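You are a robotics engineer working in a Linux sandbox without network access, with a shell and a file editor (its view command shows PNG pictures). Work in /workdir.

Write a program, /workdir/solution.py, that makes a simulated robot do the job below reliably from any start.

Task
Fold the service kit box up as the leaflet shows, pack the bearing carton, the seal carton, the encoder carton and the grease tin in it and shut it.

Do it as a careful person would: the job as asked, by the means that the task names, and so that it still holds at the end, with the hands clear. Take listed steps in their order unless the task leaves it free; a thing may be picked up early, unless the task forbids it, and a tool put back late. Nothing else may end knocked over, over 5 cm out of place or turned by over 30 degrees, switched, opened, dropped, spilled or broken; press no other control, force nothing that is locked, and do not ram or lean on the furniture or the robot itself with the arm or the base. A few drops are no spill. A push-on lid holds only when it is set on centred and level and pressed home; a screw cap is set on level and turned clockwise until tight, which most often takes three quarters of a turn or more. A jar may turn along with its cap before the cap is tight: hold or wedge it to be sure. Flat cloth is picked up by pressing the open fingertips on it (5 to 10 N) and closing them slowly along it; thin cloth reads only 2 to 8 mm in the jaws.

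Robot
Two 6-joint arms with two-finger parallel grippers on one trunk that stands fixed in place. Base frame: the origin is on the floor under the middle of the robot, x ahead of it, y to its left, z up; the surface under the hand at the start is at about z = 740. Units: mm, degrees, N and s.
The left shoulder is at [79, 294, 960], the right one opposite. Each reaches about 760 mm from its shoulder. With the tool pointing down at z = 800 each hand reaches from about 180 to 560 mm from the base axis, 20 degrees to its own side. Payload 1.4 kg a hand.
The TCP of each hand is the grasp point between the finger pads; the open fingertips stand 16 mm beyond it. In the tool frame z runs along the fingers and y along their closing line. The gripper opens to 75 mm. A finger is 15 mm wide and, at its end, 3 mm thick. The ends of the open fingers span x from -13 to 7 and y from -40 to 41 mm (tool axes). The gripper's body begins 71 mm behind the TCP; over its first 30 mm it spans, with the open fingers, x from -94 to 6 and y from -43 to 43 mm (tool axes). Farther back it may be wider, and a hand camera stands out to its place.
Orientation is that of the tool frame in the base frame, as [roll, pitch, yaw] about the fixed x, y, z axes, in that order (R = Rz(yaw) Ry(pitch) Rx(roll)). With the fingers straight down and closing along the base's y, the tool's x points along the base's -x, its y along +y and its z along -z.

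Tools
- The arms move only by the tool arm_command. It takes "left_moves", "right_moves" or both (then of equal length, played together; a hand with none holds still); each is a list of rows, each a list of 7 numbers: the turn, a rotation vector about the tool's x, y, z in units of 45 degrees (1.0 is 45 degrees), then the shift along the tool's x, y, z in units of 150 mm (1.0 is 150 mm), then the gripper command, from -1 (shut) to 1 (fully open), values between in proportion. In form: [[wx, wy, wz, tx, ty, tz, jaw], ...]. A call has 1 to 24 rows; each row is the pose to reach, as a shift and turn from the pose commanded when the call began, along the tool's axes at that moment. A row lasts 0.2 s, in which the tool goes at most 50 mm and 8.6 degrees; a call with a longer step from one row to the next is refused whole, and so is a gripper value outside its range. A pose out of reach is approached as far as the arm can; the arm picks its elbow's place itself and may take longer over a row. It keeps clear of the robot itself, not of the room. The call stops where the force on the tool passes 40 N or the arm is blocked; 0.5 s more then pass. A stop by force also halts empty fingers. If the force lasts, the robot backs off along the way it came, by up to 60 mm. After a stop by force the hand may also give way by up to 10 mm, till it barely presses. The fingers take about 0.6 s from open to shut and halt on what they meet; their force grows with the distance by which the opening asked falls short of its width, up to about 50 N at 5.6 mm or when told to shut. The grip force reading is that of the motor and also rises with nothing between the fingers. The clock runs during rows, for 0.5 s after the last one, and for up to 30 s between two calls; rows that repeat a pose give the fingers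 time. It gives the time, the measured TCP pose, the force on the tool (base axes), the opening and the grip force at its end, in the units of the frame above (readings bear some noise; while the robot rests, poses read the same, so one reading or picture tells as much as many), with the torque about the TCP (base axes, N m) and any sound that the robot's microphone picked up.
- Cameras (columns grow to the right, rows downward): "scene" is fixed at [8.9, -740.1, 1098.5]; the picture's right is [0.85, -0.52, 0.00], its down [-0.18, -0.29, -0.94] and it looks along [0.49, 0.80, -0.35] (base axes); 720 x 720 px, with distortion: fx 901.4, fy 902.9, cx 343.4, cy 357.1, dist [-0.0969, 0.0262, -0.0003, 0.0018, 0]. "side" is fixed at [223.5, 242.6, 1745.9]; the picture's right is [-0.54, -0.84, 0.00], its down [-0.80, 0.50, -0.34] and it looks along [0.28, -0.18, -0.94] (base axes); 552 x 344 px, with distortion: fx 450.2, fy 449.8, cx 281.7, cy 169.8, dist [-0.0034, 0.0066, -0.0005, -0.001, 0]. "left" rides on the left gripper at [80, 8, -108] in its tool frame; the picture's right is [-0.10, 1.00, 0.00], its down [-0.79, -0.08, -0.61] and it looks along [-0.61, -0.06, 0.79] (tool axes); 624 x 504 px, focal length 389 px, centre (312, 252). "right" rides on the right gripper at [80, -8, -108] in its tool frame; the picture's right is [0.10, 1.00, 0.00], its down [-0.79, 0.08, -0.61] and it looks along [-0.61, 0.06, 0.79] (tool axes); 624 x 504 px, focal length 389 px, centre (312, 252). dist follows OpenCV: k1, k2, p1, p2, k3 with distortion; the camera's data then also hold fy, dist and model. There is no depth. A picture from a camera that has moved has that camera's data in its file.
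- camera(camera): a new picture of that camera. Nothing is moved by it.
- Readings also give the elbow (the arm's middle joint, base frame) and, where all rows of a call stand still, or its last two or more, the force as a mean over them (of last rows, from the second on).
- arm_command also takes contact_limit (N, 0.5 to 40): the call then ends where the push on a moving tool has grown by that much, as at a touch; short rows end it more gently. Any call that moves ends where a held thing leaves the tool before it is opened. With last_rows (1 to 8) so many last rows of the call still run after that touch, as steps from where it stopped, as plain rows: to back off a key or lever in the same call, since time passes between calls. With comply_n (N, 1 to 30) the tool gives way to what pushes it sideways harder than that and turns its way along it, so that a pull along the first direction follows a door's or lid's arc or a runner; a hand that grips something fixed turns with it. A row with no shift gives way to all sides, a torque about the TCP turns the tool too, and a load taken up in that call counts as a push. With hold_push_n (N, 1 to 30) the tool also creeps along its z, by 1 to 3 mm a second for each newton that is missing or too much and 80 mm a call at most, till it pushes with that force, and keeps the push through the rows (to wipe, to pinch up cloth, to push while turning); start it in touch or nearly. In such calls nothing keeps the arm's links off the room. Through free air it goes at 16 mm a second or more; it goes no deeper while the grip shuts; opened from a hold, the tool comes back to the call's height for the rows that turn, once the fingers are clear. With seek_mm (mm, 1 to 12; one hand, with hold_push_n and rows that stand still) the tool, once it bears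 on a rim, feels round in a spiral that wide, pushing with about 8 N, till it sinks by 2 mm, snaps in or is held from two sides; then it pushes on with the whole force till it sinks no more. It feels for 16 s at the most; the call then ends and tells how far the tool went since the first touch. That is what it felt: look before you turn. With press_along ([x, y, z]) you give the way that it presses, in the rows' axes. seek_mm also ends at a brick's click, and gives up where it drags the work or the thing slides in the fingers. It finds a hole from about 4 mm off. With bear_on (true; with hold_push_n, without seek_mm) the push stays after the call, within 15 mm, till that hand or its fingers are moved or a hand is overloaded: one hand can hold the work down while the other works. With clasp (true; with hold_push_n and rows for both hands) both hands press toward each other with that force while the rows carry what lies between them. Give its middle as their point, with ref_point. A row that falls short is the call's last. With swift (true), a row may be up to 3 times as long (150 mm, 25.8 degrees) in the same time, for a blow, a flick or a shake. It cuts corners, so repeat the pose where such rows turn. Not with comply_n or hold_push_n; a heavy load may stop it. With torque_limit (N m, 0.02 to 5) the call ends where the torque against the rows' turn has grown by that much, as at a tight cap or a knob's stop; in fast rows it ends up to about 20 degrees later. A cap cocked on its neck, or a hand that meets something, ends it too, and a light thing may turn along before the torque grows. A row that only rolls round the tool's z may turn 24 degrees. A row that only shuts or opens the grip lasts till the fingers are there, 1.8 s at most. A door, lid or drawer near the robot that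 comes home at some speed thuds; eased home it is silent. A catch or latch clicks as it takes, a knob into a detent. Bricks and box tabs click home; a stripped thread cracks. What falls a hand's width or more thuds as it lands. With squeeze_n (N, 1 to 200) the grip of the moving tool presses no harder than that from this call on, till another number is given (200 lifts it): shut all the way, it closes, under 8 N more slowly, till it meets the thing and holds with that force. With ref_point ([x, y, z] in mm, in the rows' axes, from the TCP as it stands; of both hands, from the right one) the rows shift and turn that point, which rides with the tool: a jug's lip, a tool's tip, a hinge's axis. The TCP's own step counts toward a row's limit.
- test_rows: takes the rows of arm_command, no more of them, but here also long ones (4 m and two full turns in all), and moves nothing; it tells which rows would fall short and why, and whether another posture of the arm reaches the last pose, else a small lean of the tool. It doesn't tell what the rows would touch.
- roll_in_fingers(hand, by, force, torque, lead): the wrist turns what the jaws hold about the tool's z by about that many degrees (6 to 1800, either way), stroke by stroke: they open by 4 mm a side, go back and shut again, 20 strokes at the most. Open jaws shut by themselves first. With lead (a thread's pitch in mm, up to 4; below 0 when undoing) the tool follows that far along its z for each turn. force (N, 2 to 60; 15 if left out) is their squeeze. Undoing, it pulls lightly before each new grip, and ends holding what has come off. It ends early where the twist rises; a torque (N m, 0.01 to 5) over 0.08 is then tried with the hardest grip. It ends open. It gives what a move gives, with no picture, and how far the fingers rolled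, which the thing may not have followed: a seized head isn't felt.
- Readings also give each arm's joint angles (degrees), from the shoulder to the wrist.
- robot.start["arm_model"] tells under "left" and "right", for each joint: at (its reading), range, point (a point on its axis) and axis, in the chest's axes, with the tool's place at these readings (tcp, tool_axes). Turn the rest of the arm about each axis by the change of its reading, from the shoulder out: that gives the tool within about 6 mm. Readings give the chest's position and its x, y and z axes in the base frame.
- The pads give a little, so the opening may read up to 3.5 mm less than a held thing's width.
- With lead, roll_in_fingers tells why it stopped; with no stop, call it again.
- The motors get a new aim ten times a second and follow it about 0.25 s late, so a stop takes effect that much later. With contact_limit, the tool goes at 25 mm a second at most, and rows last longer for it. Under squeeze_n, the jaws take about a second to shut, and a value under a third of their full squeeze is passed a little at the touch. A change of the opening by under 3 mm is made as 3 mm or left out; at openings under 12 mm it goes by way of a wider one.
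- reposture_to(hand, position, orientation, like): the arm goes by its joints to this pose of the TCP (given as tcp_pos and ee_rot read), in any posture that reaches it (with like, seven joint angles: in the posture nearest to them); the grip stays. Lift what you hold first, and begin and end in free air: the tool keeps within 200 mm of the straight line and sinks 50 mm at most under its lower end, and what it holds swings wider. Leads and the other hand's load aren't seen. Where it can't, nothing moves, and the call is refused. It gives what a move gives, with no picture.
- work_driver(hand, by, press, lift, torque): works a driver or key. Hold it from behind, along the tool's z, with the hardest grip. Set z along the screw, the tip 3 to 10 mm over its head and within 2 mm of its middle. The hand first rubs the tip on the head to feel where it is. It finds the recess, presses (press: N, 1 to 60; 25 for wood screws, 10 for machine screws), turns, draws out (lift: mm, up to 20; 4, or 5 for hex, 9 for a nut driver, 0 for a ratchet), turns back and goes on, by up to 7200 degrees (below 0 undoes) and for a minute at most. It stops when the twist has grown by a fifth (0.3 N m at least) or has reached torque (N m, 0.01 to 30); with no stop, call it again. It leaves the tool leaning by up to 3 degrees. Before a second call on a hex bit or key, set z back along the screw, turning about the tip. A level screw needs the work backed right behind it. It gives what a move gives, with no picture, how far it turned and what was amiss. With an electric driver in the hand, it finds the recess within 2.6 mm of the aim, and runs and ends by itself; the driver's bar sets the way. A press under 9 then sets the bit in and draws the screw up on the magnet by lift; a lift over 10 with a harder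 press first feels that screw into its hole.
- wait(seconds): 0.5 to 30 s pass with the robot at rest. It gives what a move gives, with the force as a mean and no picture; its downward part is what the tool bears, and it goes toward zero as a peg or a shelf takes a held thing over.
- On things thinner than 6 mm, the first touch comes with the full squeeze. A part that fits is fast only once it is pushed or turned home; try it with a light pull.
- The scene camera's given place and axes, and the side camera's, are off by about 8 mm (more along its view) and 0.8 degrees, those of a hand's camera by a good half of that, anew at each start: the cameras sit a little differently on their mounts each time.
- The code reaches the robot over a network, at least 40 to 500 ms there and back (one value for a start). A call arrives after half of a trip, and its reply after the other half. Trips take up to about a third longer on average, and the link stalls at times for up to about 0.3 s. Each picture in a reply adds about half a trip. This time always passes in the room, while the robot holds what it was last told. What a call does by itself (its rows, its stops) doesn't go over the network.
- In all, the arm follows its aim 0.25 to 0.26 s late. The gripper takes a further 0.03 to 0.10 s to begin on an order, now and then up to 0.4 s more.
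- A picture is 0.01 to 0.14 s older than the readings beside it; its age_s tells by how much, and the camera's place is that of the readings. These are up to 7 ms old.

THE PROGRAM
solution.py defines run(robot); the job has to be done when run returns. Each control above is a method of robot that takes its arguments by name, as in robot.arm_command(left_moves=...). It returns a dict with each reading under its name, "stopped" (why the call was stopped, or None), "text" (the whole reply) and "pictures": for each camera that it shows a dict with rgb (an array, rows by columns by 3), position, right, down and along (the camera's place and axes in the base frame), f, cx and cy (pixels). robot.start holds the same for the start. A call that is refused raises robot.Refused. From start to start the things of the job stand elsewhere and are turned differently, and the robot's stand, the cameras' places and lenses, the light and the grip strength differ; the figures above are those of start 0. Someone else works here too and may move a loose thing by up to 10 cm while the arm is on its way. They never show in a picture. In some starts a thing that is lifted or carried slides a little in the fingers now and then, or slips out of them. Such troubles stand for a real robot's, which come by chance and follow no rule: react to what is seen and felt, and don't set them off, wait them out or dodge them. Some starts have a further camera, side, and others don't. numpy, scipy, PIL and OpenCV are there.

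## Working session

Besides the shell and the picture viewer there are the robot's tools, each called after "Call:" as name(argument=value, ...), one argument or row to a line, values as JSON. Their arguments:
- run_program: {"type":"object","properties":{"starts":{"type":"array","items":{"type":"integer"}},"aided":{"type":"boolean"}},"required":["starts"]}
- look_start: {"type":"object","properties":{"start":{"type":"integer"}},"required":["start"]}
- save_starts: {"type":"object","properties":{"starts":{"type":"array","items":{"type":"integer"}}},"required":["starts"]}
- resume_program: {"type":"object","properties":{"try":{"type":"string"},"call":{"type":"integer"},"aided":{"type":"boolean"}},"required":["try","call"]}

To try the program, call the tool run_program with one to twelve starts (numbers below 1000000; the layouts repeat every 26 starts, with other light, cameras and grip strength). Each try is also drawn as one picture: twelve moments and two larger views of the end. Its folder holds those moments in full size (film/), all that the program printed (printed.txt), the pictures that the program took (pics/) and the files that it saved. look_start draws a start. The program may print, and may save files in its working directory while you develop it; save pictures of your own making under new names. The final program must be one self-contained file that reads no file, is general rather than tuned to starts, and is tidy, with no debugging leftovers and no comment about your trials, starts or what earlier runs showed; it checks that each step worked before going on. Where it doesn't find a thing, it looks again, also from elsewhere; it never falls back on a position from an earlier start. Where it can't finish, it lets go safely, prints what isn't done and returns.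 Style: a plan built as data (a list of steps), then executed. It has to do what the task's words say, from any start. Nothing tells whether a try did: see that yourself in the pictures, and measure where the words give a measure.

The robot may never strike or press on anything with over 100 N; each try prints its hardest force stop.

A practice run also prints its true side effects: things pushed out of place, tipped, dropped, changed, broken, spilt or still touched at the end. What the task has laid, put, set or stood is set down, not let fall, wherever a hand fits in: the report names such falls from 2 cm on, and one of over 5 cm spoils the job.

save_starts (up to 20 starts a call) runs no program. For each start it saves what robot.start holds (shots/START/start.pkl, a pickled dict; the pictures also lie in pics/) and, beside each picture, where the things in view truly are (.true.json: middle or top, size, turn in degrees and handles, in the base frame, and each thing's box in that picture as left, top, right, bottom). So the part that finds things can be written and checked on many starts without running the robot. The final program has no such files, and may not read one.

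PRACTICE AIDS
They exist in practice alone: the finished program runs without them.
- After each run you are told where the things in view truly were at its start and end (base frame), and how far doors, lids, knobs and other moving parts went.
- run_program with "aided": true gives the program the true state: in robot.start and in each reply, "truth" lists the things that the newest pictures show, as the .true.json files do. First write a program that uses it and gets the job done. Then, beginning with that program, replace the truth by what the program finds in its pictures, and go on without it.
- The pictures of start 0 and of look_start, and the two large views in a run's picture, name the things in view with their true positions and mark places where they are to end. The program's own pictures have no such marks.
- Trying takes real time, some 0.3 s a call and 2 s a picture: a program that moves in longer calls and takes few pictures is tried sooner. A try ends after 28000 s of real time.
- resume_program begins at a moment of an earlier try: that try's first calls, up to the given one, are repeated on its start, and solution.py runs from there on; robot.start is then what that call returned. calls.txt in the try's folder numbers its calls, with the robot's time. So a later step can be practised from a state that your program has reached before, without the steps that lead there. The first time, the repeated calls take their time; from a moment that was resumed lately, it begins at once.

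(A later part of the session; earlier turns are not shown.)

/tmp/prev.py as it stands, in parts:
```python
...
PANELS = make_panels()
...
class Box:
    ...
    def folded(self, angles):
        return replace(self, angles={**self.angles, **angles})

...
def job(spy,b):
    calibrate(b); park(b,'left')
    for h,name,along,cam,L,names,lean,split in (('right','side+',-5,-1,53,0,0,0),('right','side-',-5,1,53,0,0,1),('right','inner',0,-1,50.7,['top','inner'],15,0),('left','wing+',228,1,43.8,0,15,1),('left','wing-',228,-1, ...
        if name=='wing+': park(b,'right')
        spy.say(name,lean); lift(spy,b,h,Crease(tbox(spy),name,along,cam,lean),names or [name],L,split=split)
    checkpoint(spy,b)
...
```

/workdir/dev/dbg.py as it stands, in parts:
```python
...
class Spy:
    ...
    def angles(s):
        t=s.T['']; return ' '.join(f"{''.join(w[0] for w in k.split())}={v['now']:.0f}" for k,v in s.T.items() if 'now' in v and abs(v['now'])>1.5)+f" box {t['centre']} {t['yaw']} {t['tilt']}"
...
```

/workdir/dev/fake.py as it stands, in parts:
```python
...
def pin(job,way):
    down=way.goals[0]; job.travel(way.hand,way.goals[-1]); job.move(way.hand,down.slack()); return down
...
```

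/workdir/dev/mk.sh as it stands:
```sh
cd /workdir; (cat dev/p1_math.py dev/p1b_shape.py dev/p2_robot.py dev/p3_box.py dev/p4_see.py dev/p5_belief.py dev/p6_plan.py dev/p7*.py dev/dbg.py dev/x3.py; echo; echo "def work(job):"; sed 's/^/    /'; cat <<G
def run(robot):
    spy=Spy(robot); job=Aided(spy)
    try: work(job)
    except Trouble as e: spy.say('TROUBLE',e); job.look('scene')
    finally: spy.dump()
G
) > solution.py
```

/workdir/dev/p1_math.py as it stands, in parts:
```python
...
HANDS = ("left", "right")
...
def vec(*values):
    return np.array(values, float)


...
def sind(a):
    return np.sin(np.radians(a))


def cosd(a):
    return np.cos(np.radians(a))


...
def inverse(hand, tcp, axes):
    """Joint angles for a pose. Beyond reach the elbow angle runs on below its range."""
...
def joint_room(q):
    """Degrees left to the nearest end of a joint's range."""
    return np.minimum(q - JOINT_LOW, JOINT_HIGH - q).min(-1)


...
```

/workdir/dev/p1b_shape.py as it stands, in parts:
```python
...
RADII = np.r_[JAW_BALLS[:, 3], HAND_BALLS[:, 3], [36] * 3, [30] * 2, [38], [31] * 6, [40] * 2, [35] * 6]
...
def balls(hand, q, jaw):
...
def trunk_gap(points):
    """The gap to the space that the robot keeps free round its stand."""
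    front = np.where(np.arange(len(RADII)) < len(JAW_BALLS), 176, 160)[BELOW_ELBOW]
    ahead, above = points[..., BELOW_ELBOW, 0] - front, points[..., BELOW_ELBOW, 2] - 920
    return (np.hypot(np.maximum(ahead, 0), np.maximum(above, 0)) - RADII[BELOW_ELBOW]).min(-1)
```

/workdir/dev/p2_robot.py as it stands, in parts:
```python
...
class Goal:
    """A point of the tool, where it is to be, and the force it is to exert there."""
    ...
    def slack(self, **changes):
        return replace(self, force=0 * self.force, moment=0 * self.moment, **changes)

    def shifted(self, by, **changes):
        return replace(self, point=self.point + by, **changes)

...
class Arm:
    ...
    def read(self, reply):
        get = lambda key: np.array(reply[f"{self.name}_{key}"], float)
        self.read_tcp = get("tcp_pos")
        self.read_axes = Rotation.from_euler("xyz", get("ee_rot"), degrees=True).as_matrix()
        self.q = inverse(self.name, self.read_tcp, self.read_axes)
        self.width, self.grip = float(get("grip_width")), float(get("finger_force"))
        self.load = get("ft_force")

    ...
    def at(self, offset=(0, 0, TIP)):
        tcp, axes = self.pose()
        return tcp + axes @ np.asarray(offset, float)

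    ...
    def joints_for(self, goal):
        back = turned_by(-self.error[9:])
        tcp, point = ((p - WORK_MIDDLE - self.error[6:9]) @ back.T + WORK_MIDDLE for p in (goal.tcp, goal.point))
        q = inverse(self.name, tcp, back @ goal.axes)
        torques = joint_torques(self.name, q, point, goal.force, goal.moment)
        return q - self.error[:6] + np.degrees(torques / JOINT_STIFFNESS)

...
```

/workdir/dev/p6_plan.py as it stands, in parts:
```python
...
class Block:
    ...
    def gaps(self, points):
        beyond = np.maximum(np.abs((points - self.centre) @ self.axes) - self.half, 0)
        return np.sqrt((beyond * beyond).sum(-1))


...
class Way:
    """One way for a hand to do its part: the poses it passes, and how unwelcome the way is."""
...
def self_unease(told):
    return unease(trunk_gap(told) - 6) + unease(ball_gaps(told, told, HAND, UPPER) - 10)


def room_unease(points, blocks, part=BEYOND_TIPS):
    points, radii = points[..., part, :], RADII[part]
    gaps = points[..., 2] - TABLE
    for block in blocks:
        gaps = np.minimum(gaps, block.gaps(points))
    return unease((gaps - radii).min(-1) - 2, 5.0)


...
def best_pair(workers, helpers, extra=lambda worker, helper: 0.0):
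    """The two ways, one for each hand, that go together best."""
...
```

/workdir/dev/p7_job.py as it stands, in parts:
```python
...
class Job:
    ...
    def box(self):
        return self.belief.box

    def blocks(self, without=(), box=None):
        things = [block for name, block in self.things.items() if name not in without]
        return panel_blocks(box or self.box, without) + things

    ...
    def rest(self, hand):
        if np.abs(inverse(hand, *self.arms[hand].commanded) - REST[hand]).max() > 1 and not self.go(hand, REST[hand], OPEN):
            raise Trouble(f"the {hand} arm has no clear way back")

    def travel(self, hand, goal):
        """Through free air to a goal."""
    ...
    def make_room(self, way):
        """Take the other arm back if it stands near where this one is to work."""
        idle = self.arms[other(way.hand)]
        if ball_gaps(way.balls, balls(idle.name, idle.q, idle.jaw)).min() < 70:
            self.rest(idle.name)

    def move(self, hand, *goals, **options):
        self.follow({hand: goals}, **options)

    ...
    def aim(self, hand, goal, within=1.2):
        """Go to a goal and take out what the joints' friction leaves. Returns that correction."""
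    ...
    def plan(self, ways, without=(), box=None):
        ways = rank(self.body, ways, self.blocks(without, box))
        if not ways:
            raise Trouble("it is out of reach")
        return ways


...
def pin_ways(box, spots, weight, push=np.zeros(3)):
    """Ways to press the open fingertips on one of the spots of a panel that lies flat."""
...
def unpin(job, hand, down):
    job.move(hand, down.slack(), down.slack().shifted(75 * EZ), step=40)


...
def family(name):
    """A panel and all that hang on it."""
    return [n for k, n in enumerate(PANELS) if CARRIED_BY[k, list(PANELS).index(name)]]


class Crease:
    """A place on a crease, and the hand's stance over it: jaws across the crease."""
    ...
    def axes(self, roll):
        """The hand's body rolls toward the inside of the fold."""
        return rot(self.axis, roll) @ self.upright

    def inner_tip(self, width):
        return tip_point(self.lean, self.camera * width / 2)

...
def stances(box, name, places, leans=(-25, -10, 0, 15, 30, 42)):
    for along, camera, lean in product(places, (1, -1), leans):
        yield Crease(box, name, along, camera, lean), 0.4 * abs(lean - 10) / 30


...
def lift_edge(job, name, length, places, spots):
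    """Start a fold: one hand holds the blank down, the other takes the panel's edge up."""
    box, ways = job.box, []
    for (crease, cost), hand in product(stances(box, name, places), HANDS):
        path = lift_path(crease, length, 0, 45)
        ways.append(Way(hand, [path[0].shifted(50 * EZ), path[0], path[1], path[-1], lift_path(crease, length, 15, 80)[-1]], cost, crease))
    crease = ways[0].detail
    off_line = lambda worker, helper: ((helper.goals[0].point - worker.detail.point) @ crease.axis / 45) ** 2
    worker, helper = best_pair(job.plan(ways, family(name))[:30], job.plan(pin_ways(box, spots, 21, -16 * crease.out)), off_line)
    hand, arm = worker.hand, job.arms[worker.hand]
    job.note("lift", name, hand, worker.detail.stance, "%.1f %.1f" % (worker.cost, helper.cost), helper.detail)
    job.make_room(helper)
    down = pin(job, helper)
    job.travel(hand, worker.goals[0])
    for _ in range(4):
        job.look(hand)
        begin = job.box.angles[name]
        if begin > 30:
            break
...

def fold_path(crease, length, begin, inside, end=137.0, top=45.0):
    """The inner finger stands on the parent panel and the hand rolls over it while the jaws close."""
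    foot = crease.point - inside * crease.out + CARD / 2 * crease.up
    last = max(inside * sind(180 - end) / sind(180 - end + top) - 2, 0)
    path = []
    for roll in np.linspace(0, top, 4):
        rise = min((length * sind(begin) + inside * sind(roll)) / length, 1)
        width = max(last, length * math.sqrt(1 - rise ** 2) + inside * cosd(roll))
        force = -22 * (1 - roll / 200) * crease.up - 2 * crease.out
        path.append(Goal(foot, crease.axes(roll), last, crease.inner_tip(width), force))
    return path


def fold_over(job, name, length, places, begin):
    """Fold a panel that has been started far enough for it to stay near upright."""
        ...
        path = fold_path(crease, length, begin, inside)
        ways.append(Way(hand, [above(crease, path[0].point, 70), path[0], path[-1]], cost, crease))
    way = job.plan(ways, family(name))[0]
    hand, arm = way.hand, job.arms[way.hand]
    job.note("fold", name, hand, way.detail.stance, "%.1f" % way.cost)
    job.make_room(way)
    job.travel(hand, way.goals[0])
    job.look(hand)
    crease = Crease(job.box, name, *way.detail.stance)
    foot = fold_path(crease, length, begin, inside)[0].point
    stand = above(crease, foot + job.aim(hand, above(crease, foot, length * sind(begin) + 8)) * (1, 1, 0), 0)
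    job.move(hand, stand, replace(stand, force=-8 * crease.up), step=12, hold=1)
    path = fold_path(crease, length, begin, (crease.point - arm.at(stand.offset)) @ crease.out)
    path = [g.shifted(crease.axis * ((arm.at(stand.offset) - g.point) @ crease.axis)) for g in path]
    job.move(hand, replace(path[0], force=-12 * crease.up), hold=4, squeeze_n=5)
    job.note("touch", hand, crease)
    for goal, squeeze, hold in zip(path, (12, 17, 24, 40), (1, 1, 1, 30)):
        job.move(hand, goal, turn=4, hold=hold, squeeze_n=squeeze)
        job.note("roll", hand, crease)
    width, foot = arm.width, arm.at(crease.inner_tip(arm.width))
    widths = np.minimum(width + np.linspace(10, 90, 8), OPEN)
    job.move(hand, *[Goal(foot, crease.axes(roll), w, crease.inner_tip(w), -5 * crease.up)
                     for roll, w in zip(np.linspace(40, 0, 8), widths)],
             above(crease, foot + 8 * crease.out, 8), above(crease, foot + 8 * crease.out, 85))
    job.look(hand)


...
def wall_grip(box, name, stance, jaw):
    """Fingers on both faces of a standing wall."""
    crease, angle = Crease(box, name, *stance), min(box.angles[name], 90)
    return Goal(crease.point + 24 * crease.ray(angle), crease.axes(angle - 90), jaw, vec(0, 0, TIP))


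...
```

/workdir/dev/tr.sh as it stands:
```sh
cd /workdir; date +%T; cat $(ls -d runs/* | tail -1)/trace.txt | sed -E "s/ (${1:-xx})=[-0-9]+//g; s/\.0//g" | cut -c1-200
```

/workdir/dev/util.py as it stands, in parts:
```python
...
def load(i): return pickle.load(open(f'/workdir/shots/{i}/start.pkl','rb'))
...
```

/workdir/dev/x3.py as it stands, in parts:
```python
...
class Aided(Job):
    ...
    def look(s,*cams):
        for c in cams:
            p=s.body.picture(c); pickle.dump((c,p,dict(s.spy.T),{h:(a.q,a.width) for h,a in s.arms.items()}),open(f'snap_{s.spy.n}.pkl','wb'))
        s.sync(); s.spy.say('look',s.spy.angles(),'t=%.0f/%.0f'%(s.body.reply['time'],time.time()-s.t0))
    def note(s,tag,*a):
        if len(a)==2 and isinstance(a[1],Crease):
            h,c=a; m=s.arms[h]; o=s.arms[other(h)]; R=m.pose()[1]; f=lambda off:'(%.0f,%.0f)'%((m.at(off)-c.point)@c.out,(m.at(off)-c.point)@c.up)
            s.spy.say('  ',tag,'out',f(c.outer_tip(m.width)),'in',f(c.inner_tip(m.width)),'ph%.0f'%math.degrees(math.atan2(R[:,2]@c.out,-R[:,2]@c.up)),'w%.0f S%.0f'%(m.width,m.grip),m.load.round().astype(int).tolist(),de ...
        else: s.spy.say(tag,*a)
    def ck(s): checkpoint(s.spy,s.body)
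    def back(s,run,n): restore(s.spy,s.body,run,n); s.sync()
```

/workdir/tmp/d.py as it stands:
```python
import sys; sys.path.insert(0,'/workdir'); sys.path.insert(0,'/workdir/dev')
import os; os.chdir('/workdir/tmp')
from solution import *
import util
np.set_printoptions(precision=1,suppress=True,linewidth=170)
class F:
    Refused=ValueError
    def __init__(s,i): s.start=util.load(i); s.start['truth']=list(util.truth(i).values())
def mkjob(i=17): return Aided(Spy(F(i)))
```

```bash
cd /workdir; python3 - <<'E'
s=open('dev/p7_job.py').read()
s=s.replace("def fold_path(crease, length, begin, inside, end=137.0, top=45.0):","def fold_path(crease, length, begin, inside, top=55.0):")
s=s.replace("""    last = max(inside * sind(180 - end) / sind(180 - end + top) - 2, 0)
""","""    last = inside * cosd(top)
""")
s=s.replace("path.append(Goal(foot, crease.axes(roll), last, crease.inner_tip(width), force))","path.append(Goal(foot, crease.axes(roll), last if roll < top else 0, crease.inner_tip(width), force))")
s=s.replace("(12, 17, 24, 40), (1, 1, 1, 30))","(12, 17, 24, 35), (1, 1, 1, 6))").replace("np.linspace(40, 0, 8), widths","np.linspace(48, 0, 8), widths")
open('dev/p7_job.py','w').write(s)
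E
cat > tmp/body.txt <<'E'
job.back('052',342)
for n,L,P in (('wing+',43.8,(205,228,250)),('wing-',43.8,(205,228,250))):
    fold_over(job,n,L,P,job.box.angles[n])
job.rest('left'); job.look('scene')
job.ck()
E
bash dev/mk.sh < tmp/body.txt; python3 dev/fake.py 17 052 342
```

```text
342 fold wing+ left (228, -1, 0) 0.4
353 TROUBLE it is out of reach
 0 s
```

```bash
cd /workdir; cat > tmp/e.py <<'E'
from d import *
job=mkjob(); job.back('052',342); box=job.box
name='wing-'; L=43.8
for top in (45,50,55):
  out=[]
  for (crease, cost), hand in product(stances(box, name, (205,228,250)), HANDS):
    g=fold_path(crease,L,75,35,top)[-1]; q=job.arms[hand].joints_for(g); qt=inverse(hand,g.tcp,g.axes)
    b=balls(hand,qt,vec(10)[0])
    if joint_room(q)>0: out.append((round(float(room_unease(b,job.blocks(family(name)))),1),hand,crease.stance,round(joint_room(q)),round(float(self_unease(balls(hand,q,vec(10)[0]))),1),[(n,int(np.argmin(k.gaps(b)-RADII))) for n,k in zip([n for n in list(PANELS)[1:] if n!=name],job.blocks([name])) if (k.gaps(b)-RADII)[10:].min()<2]))
  print(top,*sorted(out)[:4],sep='\n')
E
cd tmp; python3 e.py
```

```text
45
(0.1, 'left', (205, 1, 0), 6, 0.0, [])
(0.1, 'left', (205, 1, 15), 15, 0.0, [])
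(0.1, 'left', (205, 1, 30), 24, 0.0, [])
(0.1, 'left', (205, 1, 42), 31, 0.0, [])
50
(0.2, 'left', (205, 1, 15), 7, 0.0, [])
(0.2, 'left', (205, 1, 30), 17, 0.0, [])
(0.2, 'left', (228, 1, 15), 9, 0.0, [])
(0.2, 'left', (250, 1, 15), 10, 0.0, [])
55
(1.1, 'left', (228, 1, 15), 0, 0.0, [])
(1.2, 'left', (250, 1, 15), 2, 0.0, [])
(1.3, 'left', (205, 1, 30), 8, 0.0, [])
(1.8, 'left', (228, 1, 30), 9, 0.0, [])
```

```bash
cd /workdir; python3 - <<'E'
s=open('dev/p7_job.py').read()
s=s.replace("""    for (crease, cost), hand in product(stances(box, name, places), HANDS):
        path = fold_path(crease, length, begin, inside)
        ways.append(Way(hand, [above(crease, path[0].point, 70), path[0], path[-1]], cost, crease))
    way = job.plan(ways, family(name))[0]
    hand, arm = way.hand, job.arms[way.hand]
    job.note("fold", name, hand, way.detail.stance, "%.1f" % way.cost)""","""    for (crease, cost), hand, top in product(stances(box, name, places), HANDS, (55, 50, 45)):
        path = fold_path(crease, length, begin, inside, top)
        ways.append(Way(hand, [above(crease, path[0].point, 70), path[0], path[-1]], cost + (55 - top) / 5, (crease.stance, top)))
    way = job.plan(ways, family(name))[0]
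    hand, arm, (stance, top) = way.hand, job.arms[way.hand], way.detail
    job.note("fold", name, hand, way.detail, "%.1f" % way.cost)""")
s=s.replace("""    crease = Crease(job.box, name, *way.detail.stance)
    foot = fold_path(""","""    crease = Crease(job.box, name, *stance)
    foot = fold_path(""")
s=s.replace("(crease.point - arm.at(stand.offset)) @ crease.out)\n    path = [g.shifted(crease.axis","(crease.point - arm.at(stand.offset)) @ crease.out, top)\n    path = [g.shifted(crease.axis")
s=s.replace("np.linspace(48, 0, 8), widths","np.linspace(top - 6, 0, 8), widths")
open('dev/p7_job.py','w').write(s)
E
bash dev/mk.sh < tmp/body.txt; python3 dev/fake.py 17 052 342;  cat > tmp/e.py <<'E'
from d import *
job=mkjob(); job.back('052',342); box=job.box
name='wing-'; L=43.8
for st in ((205,1,30),(228,1,30),(228,1,42)):
  crease=Crease(box,name,*st)
  P=fold_path(crease,L,75,35,55)
  for g in (P[0],P[-1]):
    q=job.arms['left'].joints_for(g); qs=job.arms['left'].joints_for(g.slack()); print(q,qs,trunk_gap(balls('left',q,vec(g.jaw)[0])))
E
cd tmp; python3 e.py
```

```text
342 fold wing+ left ((228, -1, 0), 55) 0.4
353 fold wing- left ((205, 1, 30), 50) 2.2
366 CHECKPOINT 366
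 0 s
[-29.5  26.1 139.5   5.6  23.4  52.4] [-29.8  21.5 136.8   2.9  28.1  53.2] 72.11151609926844
[-18.   75.4  62.3  79.6  42.3  76.2] [-18.3  72.3  62.2  88.4  48.2  72.3] 170.2117436989392
[-25.5  24.3 141.6   6.5  24.2  56.8] [-25.7  20.  139.    4.1  29.2  57.6] 72.6622244484563
[-15.1  74.2  65.   79.5  40.8  79. ] [-15.4  71.2  65.   88.6  46.1  75.1] 171.2893434682162
[-18.2  25.  146.3  -0.8  32.1  61. ] [-18.4  20.8 143.9  -3.9  41.7  62.3] 72.3496405598695
[-10.6  70.7  74.4  73.5  48.1  80.6] [-10.9  67.9  74.5  81.9  54.5  76.8] 167.2647343028305
```

Call:
resume_program(
  try="052_start17",
  call=342,
  aided=true,
)

```text
start 17: the program ran to its end; ended at 626 s after 28 calls; force stops 0; side effects: none; picture: runs/053_start17/film.png
truly, at the start (base frame, mm): service kit box middle [391.0, -77.0, 741.0], turned 0.0 degrees; bearing carton middle [302.0, -438.0, 748.0], turned 109.0 degrees; service kit box inside top [391.0, -75.0, 743.0], turned 0.0 degrees; seal carton middle [438.0, -441.0, 748.0], turned -105.0 degrees; encoder carton middle [551.0, 367.0, 749.0], turned 67.0 degrees; grease tin middle [265.0, 311.0, 749.0], turned 45.0 degrees; service kit box left back ear middle [273.0, 31.0, 741.0], turned to 0.0 degrees (shut 90.0, open 0.0); service kit box left lid wing middle [284.0, 138.0, 741.0], turned to 0.0 degrees (shut 90.0, open 0.0); service kit box back wall middle [391.0, 31.0, 741.0], turned to -0.0 degrees (shut 90.0, open 0.0); service kit box left side middle [272.0, -76.0, 741.0], turned to 0.0 degrees (shut 90.0, open 0.0); service kit box lid middle [391.0, 134.0, 741.0], turned to 0.0 degrees (shut 90.0, open 0.0); service kit box left front ear middle [272.0, -184.0, 741.0], turned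 to -0.0 degrees (shut 90.0, open 0.0); service kit box front wall middle [390.0, -185.0, 741.0], turned to -0.0 degrees (shut 90.0, open 0.0); service kit box wall top middle [390.0, -215.0, 741.0], turned to -0.0 degrees (shut 90.0, open 0.0); service kit box inner wall middle [390.0, -244.0, 741.0], turned to -0.0 degrees (shut 90.0, open 0.0); service kit box lid flap middle [391.0, 233.0, 741.0], turned to 0.0 degrees (shut 90.0, open 0.0)
truly, at the end (base frame, mm): service kit box middle [395.0, -105.0, 742.0], turned 2.0 degrees; bearing carton middle [302.0, -438.0, 748.0], turned 109.0 degrees; service kit box inside top [395.0, -103.0, 743.0], turned 2.0 degrees; seal carton middle [438.0, -441.0, 748.0], turned -105.0 degrees; encoder carton middle [551.0, 367.0, 749.0], turned 67.0 degrees; grease tin middle [265.0, 311.0, 749.0], turned 45.0 degrees; service kit box wall top middle [398.0, -184.0, 795.0], turned to 80.4 degrees (shut 90.0, open 0.0); service kit box lid flap middle [384.0, 191.0, 762.0], turned to 67.5 degrees (shut 90.0, open 0.0); service kit box front wall middle [398.0, -187.0, 768.0], turned to 89.5 degrees (shut 90.0, open 0.0); service kit box inner wall middle [398.0, -180.0, 770.0], turned to 98.7 degrees (shut 90.0, open 0.0); service kit box right front ear middle [461.0, -181.0, 769.0], turned to 89.6 degrees (shut 90.0, open 0.0); service kit box left lid wing middle [297.0, 106.0, 762.0], turned to 81.0 degrees (shut 90.0, open 0.0); service kit box left side middle [304.0, -108.0, 768.0], turned to 89.7 degrees (shut 90.0, open 0.0); service kit box lid middle [387.0, 106.0, 741.0], turned to 0.1 degrees (shut 90.0, open 0.0); service kit box right lid wing middle [476.0, 113.0, 762.0], turned to 84.9 degrees (shut 90.0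, open 0.0); service kit box right side middle [487.0, -102.0, 768.0], turned to 88.7 degrees (shut 90.0, open 0.0)
truly, parts that move: service kit box left back ear turns from 90 (shut) to 0 (open) degrees: 0 at the start, 0 to 79.5 on the way, 78.7 at the end; service kit box left lid wing turns from 90 (shut) to 0 (open) degrees: 0 at the start, 0 to 143 on the way, 81 at the end; service kit box back wall turns from 90 (shut) to 0 (open) degrees: -0 at the start, -0.1 to 0.1 on the way, -0.1 at the end; service kit box left side turns from 90 (shut) to 0 (open) degrees: 0 at the start, 0 to 90 on the way, 89.7 at the end; service kit box lid turns from 90 (shut) to 0 (open) degrees: 0 at the start, -0.1 to 0.7 on the way, 0.1 at the end; service kit box left front ear turns from 90 (shut) to 0 (open) degrees: -0 at the start, -0 to 89.6 on the way, 89.6 at the end; service kit box front wall turns from 90 (shut) to 0 (open) degrees: -0 at the start, -0 to 89.5 on the way, 89.5 at the end; service kit box wall top turns from 90 (shut) to 0 (open) degrees: -0 at the start, -0 to 80.6 on the way, 80.4 at the end
```

```bash
cd /workdir; bash dev/tr.sh 'lbe|rbe|ls|rs|lfe|rfe|fw|wt|iw'
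```

```text
03:55:48
342 fold wing+ left ((228, -1, 0), 55) 0.4
344 look llw=75 lf=68 rlw=67 box [394, -99, 741] 1 0 t=583/2
349    touch out (20,-3) in (-34,-3) ph-0 w54 S0 [-3, 3, 12] 32mm 4° | [-1, 0, -1] llw=75 lf=68 rlw=67 [395, -99, 742] 1
350    roll out (3,-6) in (-34,-5) ph-2 w37 S16 [4, -1, 21] 63mm 7° | [0, 0, 0] llw=75 lf=68 rlw=89 [395, -99, 742] 1
351    roll out (-10,3) in (-35,-5) ph17 w27 S5 [-2, 2, 19] 79mm 13° | [0, 0, 0] llw=75 lf=68 rlw=139 [395, -99, 742] 1
352    roll out (-18,7) in (-33,-4) ph37 w19 S0 [0, 3, 19] 85mm 16° | [0, 1, 1] llw=75 lf=68 rlw=145 [396, -99, 742] 1
353    roll out (-25,7) in (-26,5) ph56 w3 S34 [5, 1, 11] 80mm 16° | [0, 0, 0] llw=75 lf=68 rlw=148 [398, -102, 742] 2
355 look llw=75 lf=68 rlw=85 box [397, -105, 742] 2 0 t=603/11
355 fold wing- left ((205, 1, 30), 50) 1.9
357 look llw=75 lf=68 rlw=85 box [397, -105, 742] 2 0 t=605/12
362    touch out (19,-2) in (-25,-3) ph0 w44 S0 [-5, 3, 14] 34mm 7° | [1, 0, 1] llw=75 lf=68 rlw=85 [396, -105, 742] 2
363    roll out (4,-4) in (-25,-4) ph-2 w29 S12 [0, 1, 19] 59mm 12° | [0, 0, 1] llw=91 lf=68 rlw=85 [395, -105, 742] 2
364    roll out (-2,3) in (-22,-3) ph17 w21 S5 [-4, 2, 18] 42mm 8° | [0, 1, 0] llw=127 lf=68 rlw=85 [395, -105, 742] 2
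365    roll out (-7,8) in (-22,-2) ph34 w18 S2 [-1, 0, 14] 44mm 9° | [0, 0, 0] llw=127 lf=68 rlw=85 [395, -105, 742] 2
366    roll out (-8,4) in (-9,2) ph53 w2 S34 [-1, -1, 10] 52mm 12° | [0, 0, 0] llw=143 lf=68 rlw=85 [395, -105, 742] 2
368 look llw=81 lf=68 rlw=85 box [395, -105, 742] 2 0 t=623/20
370 look llw=81 lf=68 rlw=85 box [395, -105, 742] 2 0 t=626/22
370 CHECKPOINT 370
```

```bash
cd /workdir; cat > dev/p7d_lid.py <<'E'


# ------------------------------------------------------------------ the lid

def raise_back(job):
    """One hand holds the floor down, the other takes the lid up by its flap."""
    def path(box, stance, end, give):
        shapes = [box.folded({"back": back, "flap": box.angles["flap"] - give * back / end})
                  for back in np.linspace(box.angles["back"], end, 10)]
        return [wall_grip(shape, "flap", stance, 0) for shape in shapes]

    box, ways = job.box, []
    for (crease, cost), hand, end, give in product(stances(box, "flap", (-25, 0, 25)), HANDS, (90, 75, 60), (0, 15)):
        goals = path(box, crease.stance, end, give)
        start, free = replace(goals[0], jaw=36), replace(path(box, crease.stance, 0.6 * (end - 17), 0)[-1], jaw=36)
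        goals = [start.shifted(-55 * start.axes[:, 2]), start, goals[5], goals[-1], free.shifted(-55 * free.axes[:, 2])]
        ways.append(Way(hand, goals, cost + (90 - end) / 15 + give / 30, (crease.stance, end, give)))
    spots = list(product((-25, 0, 25), (-30, 0)))
    worker, helper = best_pair(job.plan(ways, family("back"))[:60], job.plan(pin_ways(box, spots, 14)))
    hand, (stance, end, give) = worker.hand, worker.detail
    job.note("raise", hand, worker.detail, "%.1f %.1f" % (worker.cost, helper.cost), helper.detail)
    job.make_room(helper)
    down = pin(job, helper)
    job.travel(hand, worker.goals[0])
    job.look(hand)
    box = job.box
    goals = path(box, stance, end, give)
    start = replace(goals[0], jaw=36)
    shift = job.aim(hand, start.shifted(-35 * start.axes[:, 2]))
    job.move(hand, start.shifted(shift), step=20)
    job.move(hand, goals[0].shifted(shift), hold=3, squeeze_n=20)
    job.move(hand, *goals)
    job.aim(hand, goals[-1], 3)
    job.note("raised", job.arms[hand].load.round(), job.spy.angles())
    goals = path(box, stance, 0.65 * (end - 17), 0)
    free = replace(goals[-1], jaw=36)
    job.move(hand, *[g for g in path(box, stance, end, give)[::-1] if g.point[2] > free.point[2]], goals[-1], free, free, free.shifted(-55 * free.axes[:, 2]))
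    job.look(hand)
    unpin(job, helper.hand, down)
E
cat > tmp/body.txt <<'E'
job.back('053',370)
raise_back(job)
job.rest('left'); job.rest('right'); job.look('scene')
job.ck()
E
bash dev/mk.sh < tmp/body.txt; python3 dev/fake.py 17 053 370
```

```text
370 raise left ((25, -1, 30), 60, 15) 2.8 0.2 (0, 0)
379 raised [ 0. -0. -0.] lbe=79 llw=81 ls=90 lfe=90 fw=90 wt=80 iw=99 lf=68 rs=89 rfe=90 rbe=78 rlw=85 box [395.0, -105.0, 742.0] 2.0 0
385 CHECKPOINT 385
 4 s
```

Call:
resume_program(
  try="053_start17",
  call=370,
  aided=true,
)

```text
start 17: the program ran to its end; ended at 661 s after 19 calls; force stops 0; side effects: none; picture: runs/054_start17/film.png
truly, at the start (base frame, mm): service kit box middle [391.0, -77.0, 741.0], turned 0.0 degrees; bearing carton middle [302.0, -438.0, 748.0], turned 109.0 degrees; service kit box inside top [391.0, -75.0, 743.0], turned 0.0 degrees; seal carton middle [438.0, -441.0, 748.0], turned -105.0 degrees; encoder carton middle [551.0, 367.0, 749.0], turned 67.0 degrees; grease tin middle [265.0, 311.0, 749.0], turned 45.0 degrees; service kit box left back ear middle [273.0, 31.0, 741.0], turned to 0.0 degrees (shut 90.0, open 0.0); service kit box left lid wing middle [284.0, 138.0, 741.0], turned to 0.0 degrees (shut 90.0, open 0.0); service kit box back wall middle [391.0, 31.0, 741.0], turned to -0.0 degrees (shut 90.0, open 0.0); service kit box left side middle [272.0, -76.0, 741.0], turned to 0.0 degrees (shut 90.0, open 0.0); service kit box lid middle [391.0, 134.0, 741.0], turned to 0.0 degrees (shut 90.0, open 0.0); service kit box left front ear middle [272.0, -184.0, 741.0], turned to -0.0 degrees (shut 90.0, open 0.0); service kit box front wall middle [390.0, -185.0, 741.0],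 turned to -0.0 degrees (shut 90.0, open 0.0); service kit box wall top middle [390.0, -215.0, 741.0], turned to -0.0 degrees (shut 90.0, open 0.0); service kit box inner wall middle [390.0, -244.0, 741.0], turned to -0.0 degrees (shut 90.0, open 0.0); service kit box lid flap middle [391.0, 233.0, 741.0], turned to 0.0 degrees (shut 90.0, open 0.0)
truly, at the end (base frame, mm): service kit box middle [395.0, -105.0, 741.0], turned 2.0 degrees; bearing carton middle [302.0, -438.0, 748.0], turned 109.0 degrees; service kit box inside top [395.0, -103.0, 743.0], turned 2.0 degrees; seal carton middle [438.0, -441.0, 748.0], turned -105.0 degrees; encoder carton middle [551.0, 367.0, 749.0], turned 67.0 degrees; grease tin middle [265.0, 311.0, 749.0], turned 45.0 degrees; service kit box lid flap middle [385.0, 169.0, 838.0], turned to 56.9 degrees (shut 90.0, open 0.0); service kit box wall top middle [398.0, -183.0, 795.0], turned to 80.4 degrees (shut 90.0, open 0.0); service kit box front wall middle [398.0, -187.0, 768.0], turned to 89.6 degrees (shut 90.0, open 0.0); service kit box inner wall middle [398.0, -180.0, 770.0], turned to 98.7 degrees (shut 90.0, open 0.0); service kit box left lid wing middle [298.0, 89.0, 801.0], turned to 80.9 degrees (shut 90.0, open 0.0); service kit box lid middle [388.0, 98.0, 781.0], turned to 20.6 degrees (shut 90.0, open 0.0); service kit box left side middle [303.0, -108.0, 768.0], turned to 88.6 degrees (shut 90.0, open 0.0); service kit box right lid wing middle [477.0, 95.0, 801.0], turned to 84.9 degrees (shut 90.0, open 0.0); service kit box right side middle [487.0, -102.0, 768.0], turned to 88.6 degrees (shut 90.0, open 0.0); service kit box left back ear middle [329.0, -24.0, 769.0], turned to 79.8 degrees (shut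 90.0, open 0.0)
truly, parts that move: service kit box left back ear turns from 90 (shut) to 0 (open) degrees: 0 at the start, 0 to 80.4 on the way, 79.8 at the end; service kit box left lid wing turns from 90 (shut) to 0 (open) degrees: 0 at the start, 0 to 143 on the way, 80.9 at the end; service kit box back wall turns from 90 (shut) to 0 (open) degrees: -0 at the start, -0.1 to 24.5 on the way, 6 at the end; service kit box left side turns from 90 (shut) to 0 (open) degrees: 0 at the start, 0 to 89.8 on the way, 88.6 at the end; service kit box lid turns from 90 (shut) to 0 (open) degrees: 0 at the start, -0.1 to 50.1 on the way, 20.6 at the end; service kit box left front ear turns from 90 (shut) to 0 (open) degrees: -0 at the start, -0 to -0 on the way, -0 at the end; service kit box front wall turns from 90 (shut) to 0 (open) degrees: -0 at the start, -0 to 89.6 on the way, 89.6 at the end; service kit box wall top turns from 90 (shut) to 0 (open) degrees: -0 at the start, -0 to 80.4 on the way, 80.4 at the end
```

```bash
cd /workdir; bash dev/tr.sh 'ls|rs|lfe|rfe|fw|wt|iw'
```

```text
03:57:50
370 raise left ((25, -1, 30), 60, 15) 2.8 0.2 (0, 0)
374 look lbe=79 llw=81 lf=68 rbe=78 rlw=85 box [395, -105, 741] 2 0 t=638/8
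383 raised [ 4. -3. -6.] lbe=80 llw=81 bw=24 l=47 lf=38 rbe=80 rlw=85 box [395, -105, 742] 2 0
385 look lbe=80 llw=81 bw=6 l=21 lf=57 rbe=79 rlw=85 box [395, -105, 741] 2 0 t=654/18
389 look lbe=80 llw=81 bw=6 l=21 lf=57 rbe=79 rlw=85 box [395, -105, 741] 2 0 t=661/21
389 CHECKPOINT 389
```

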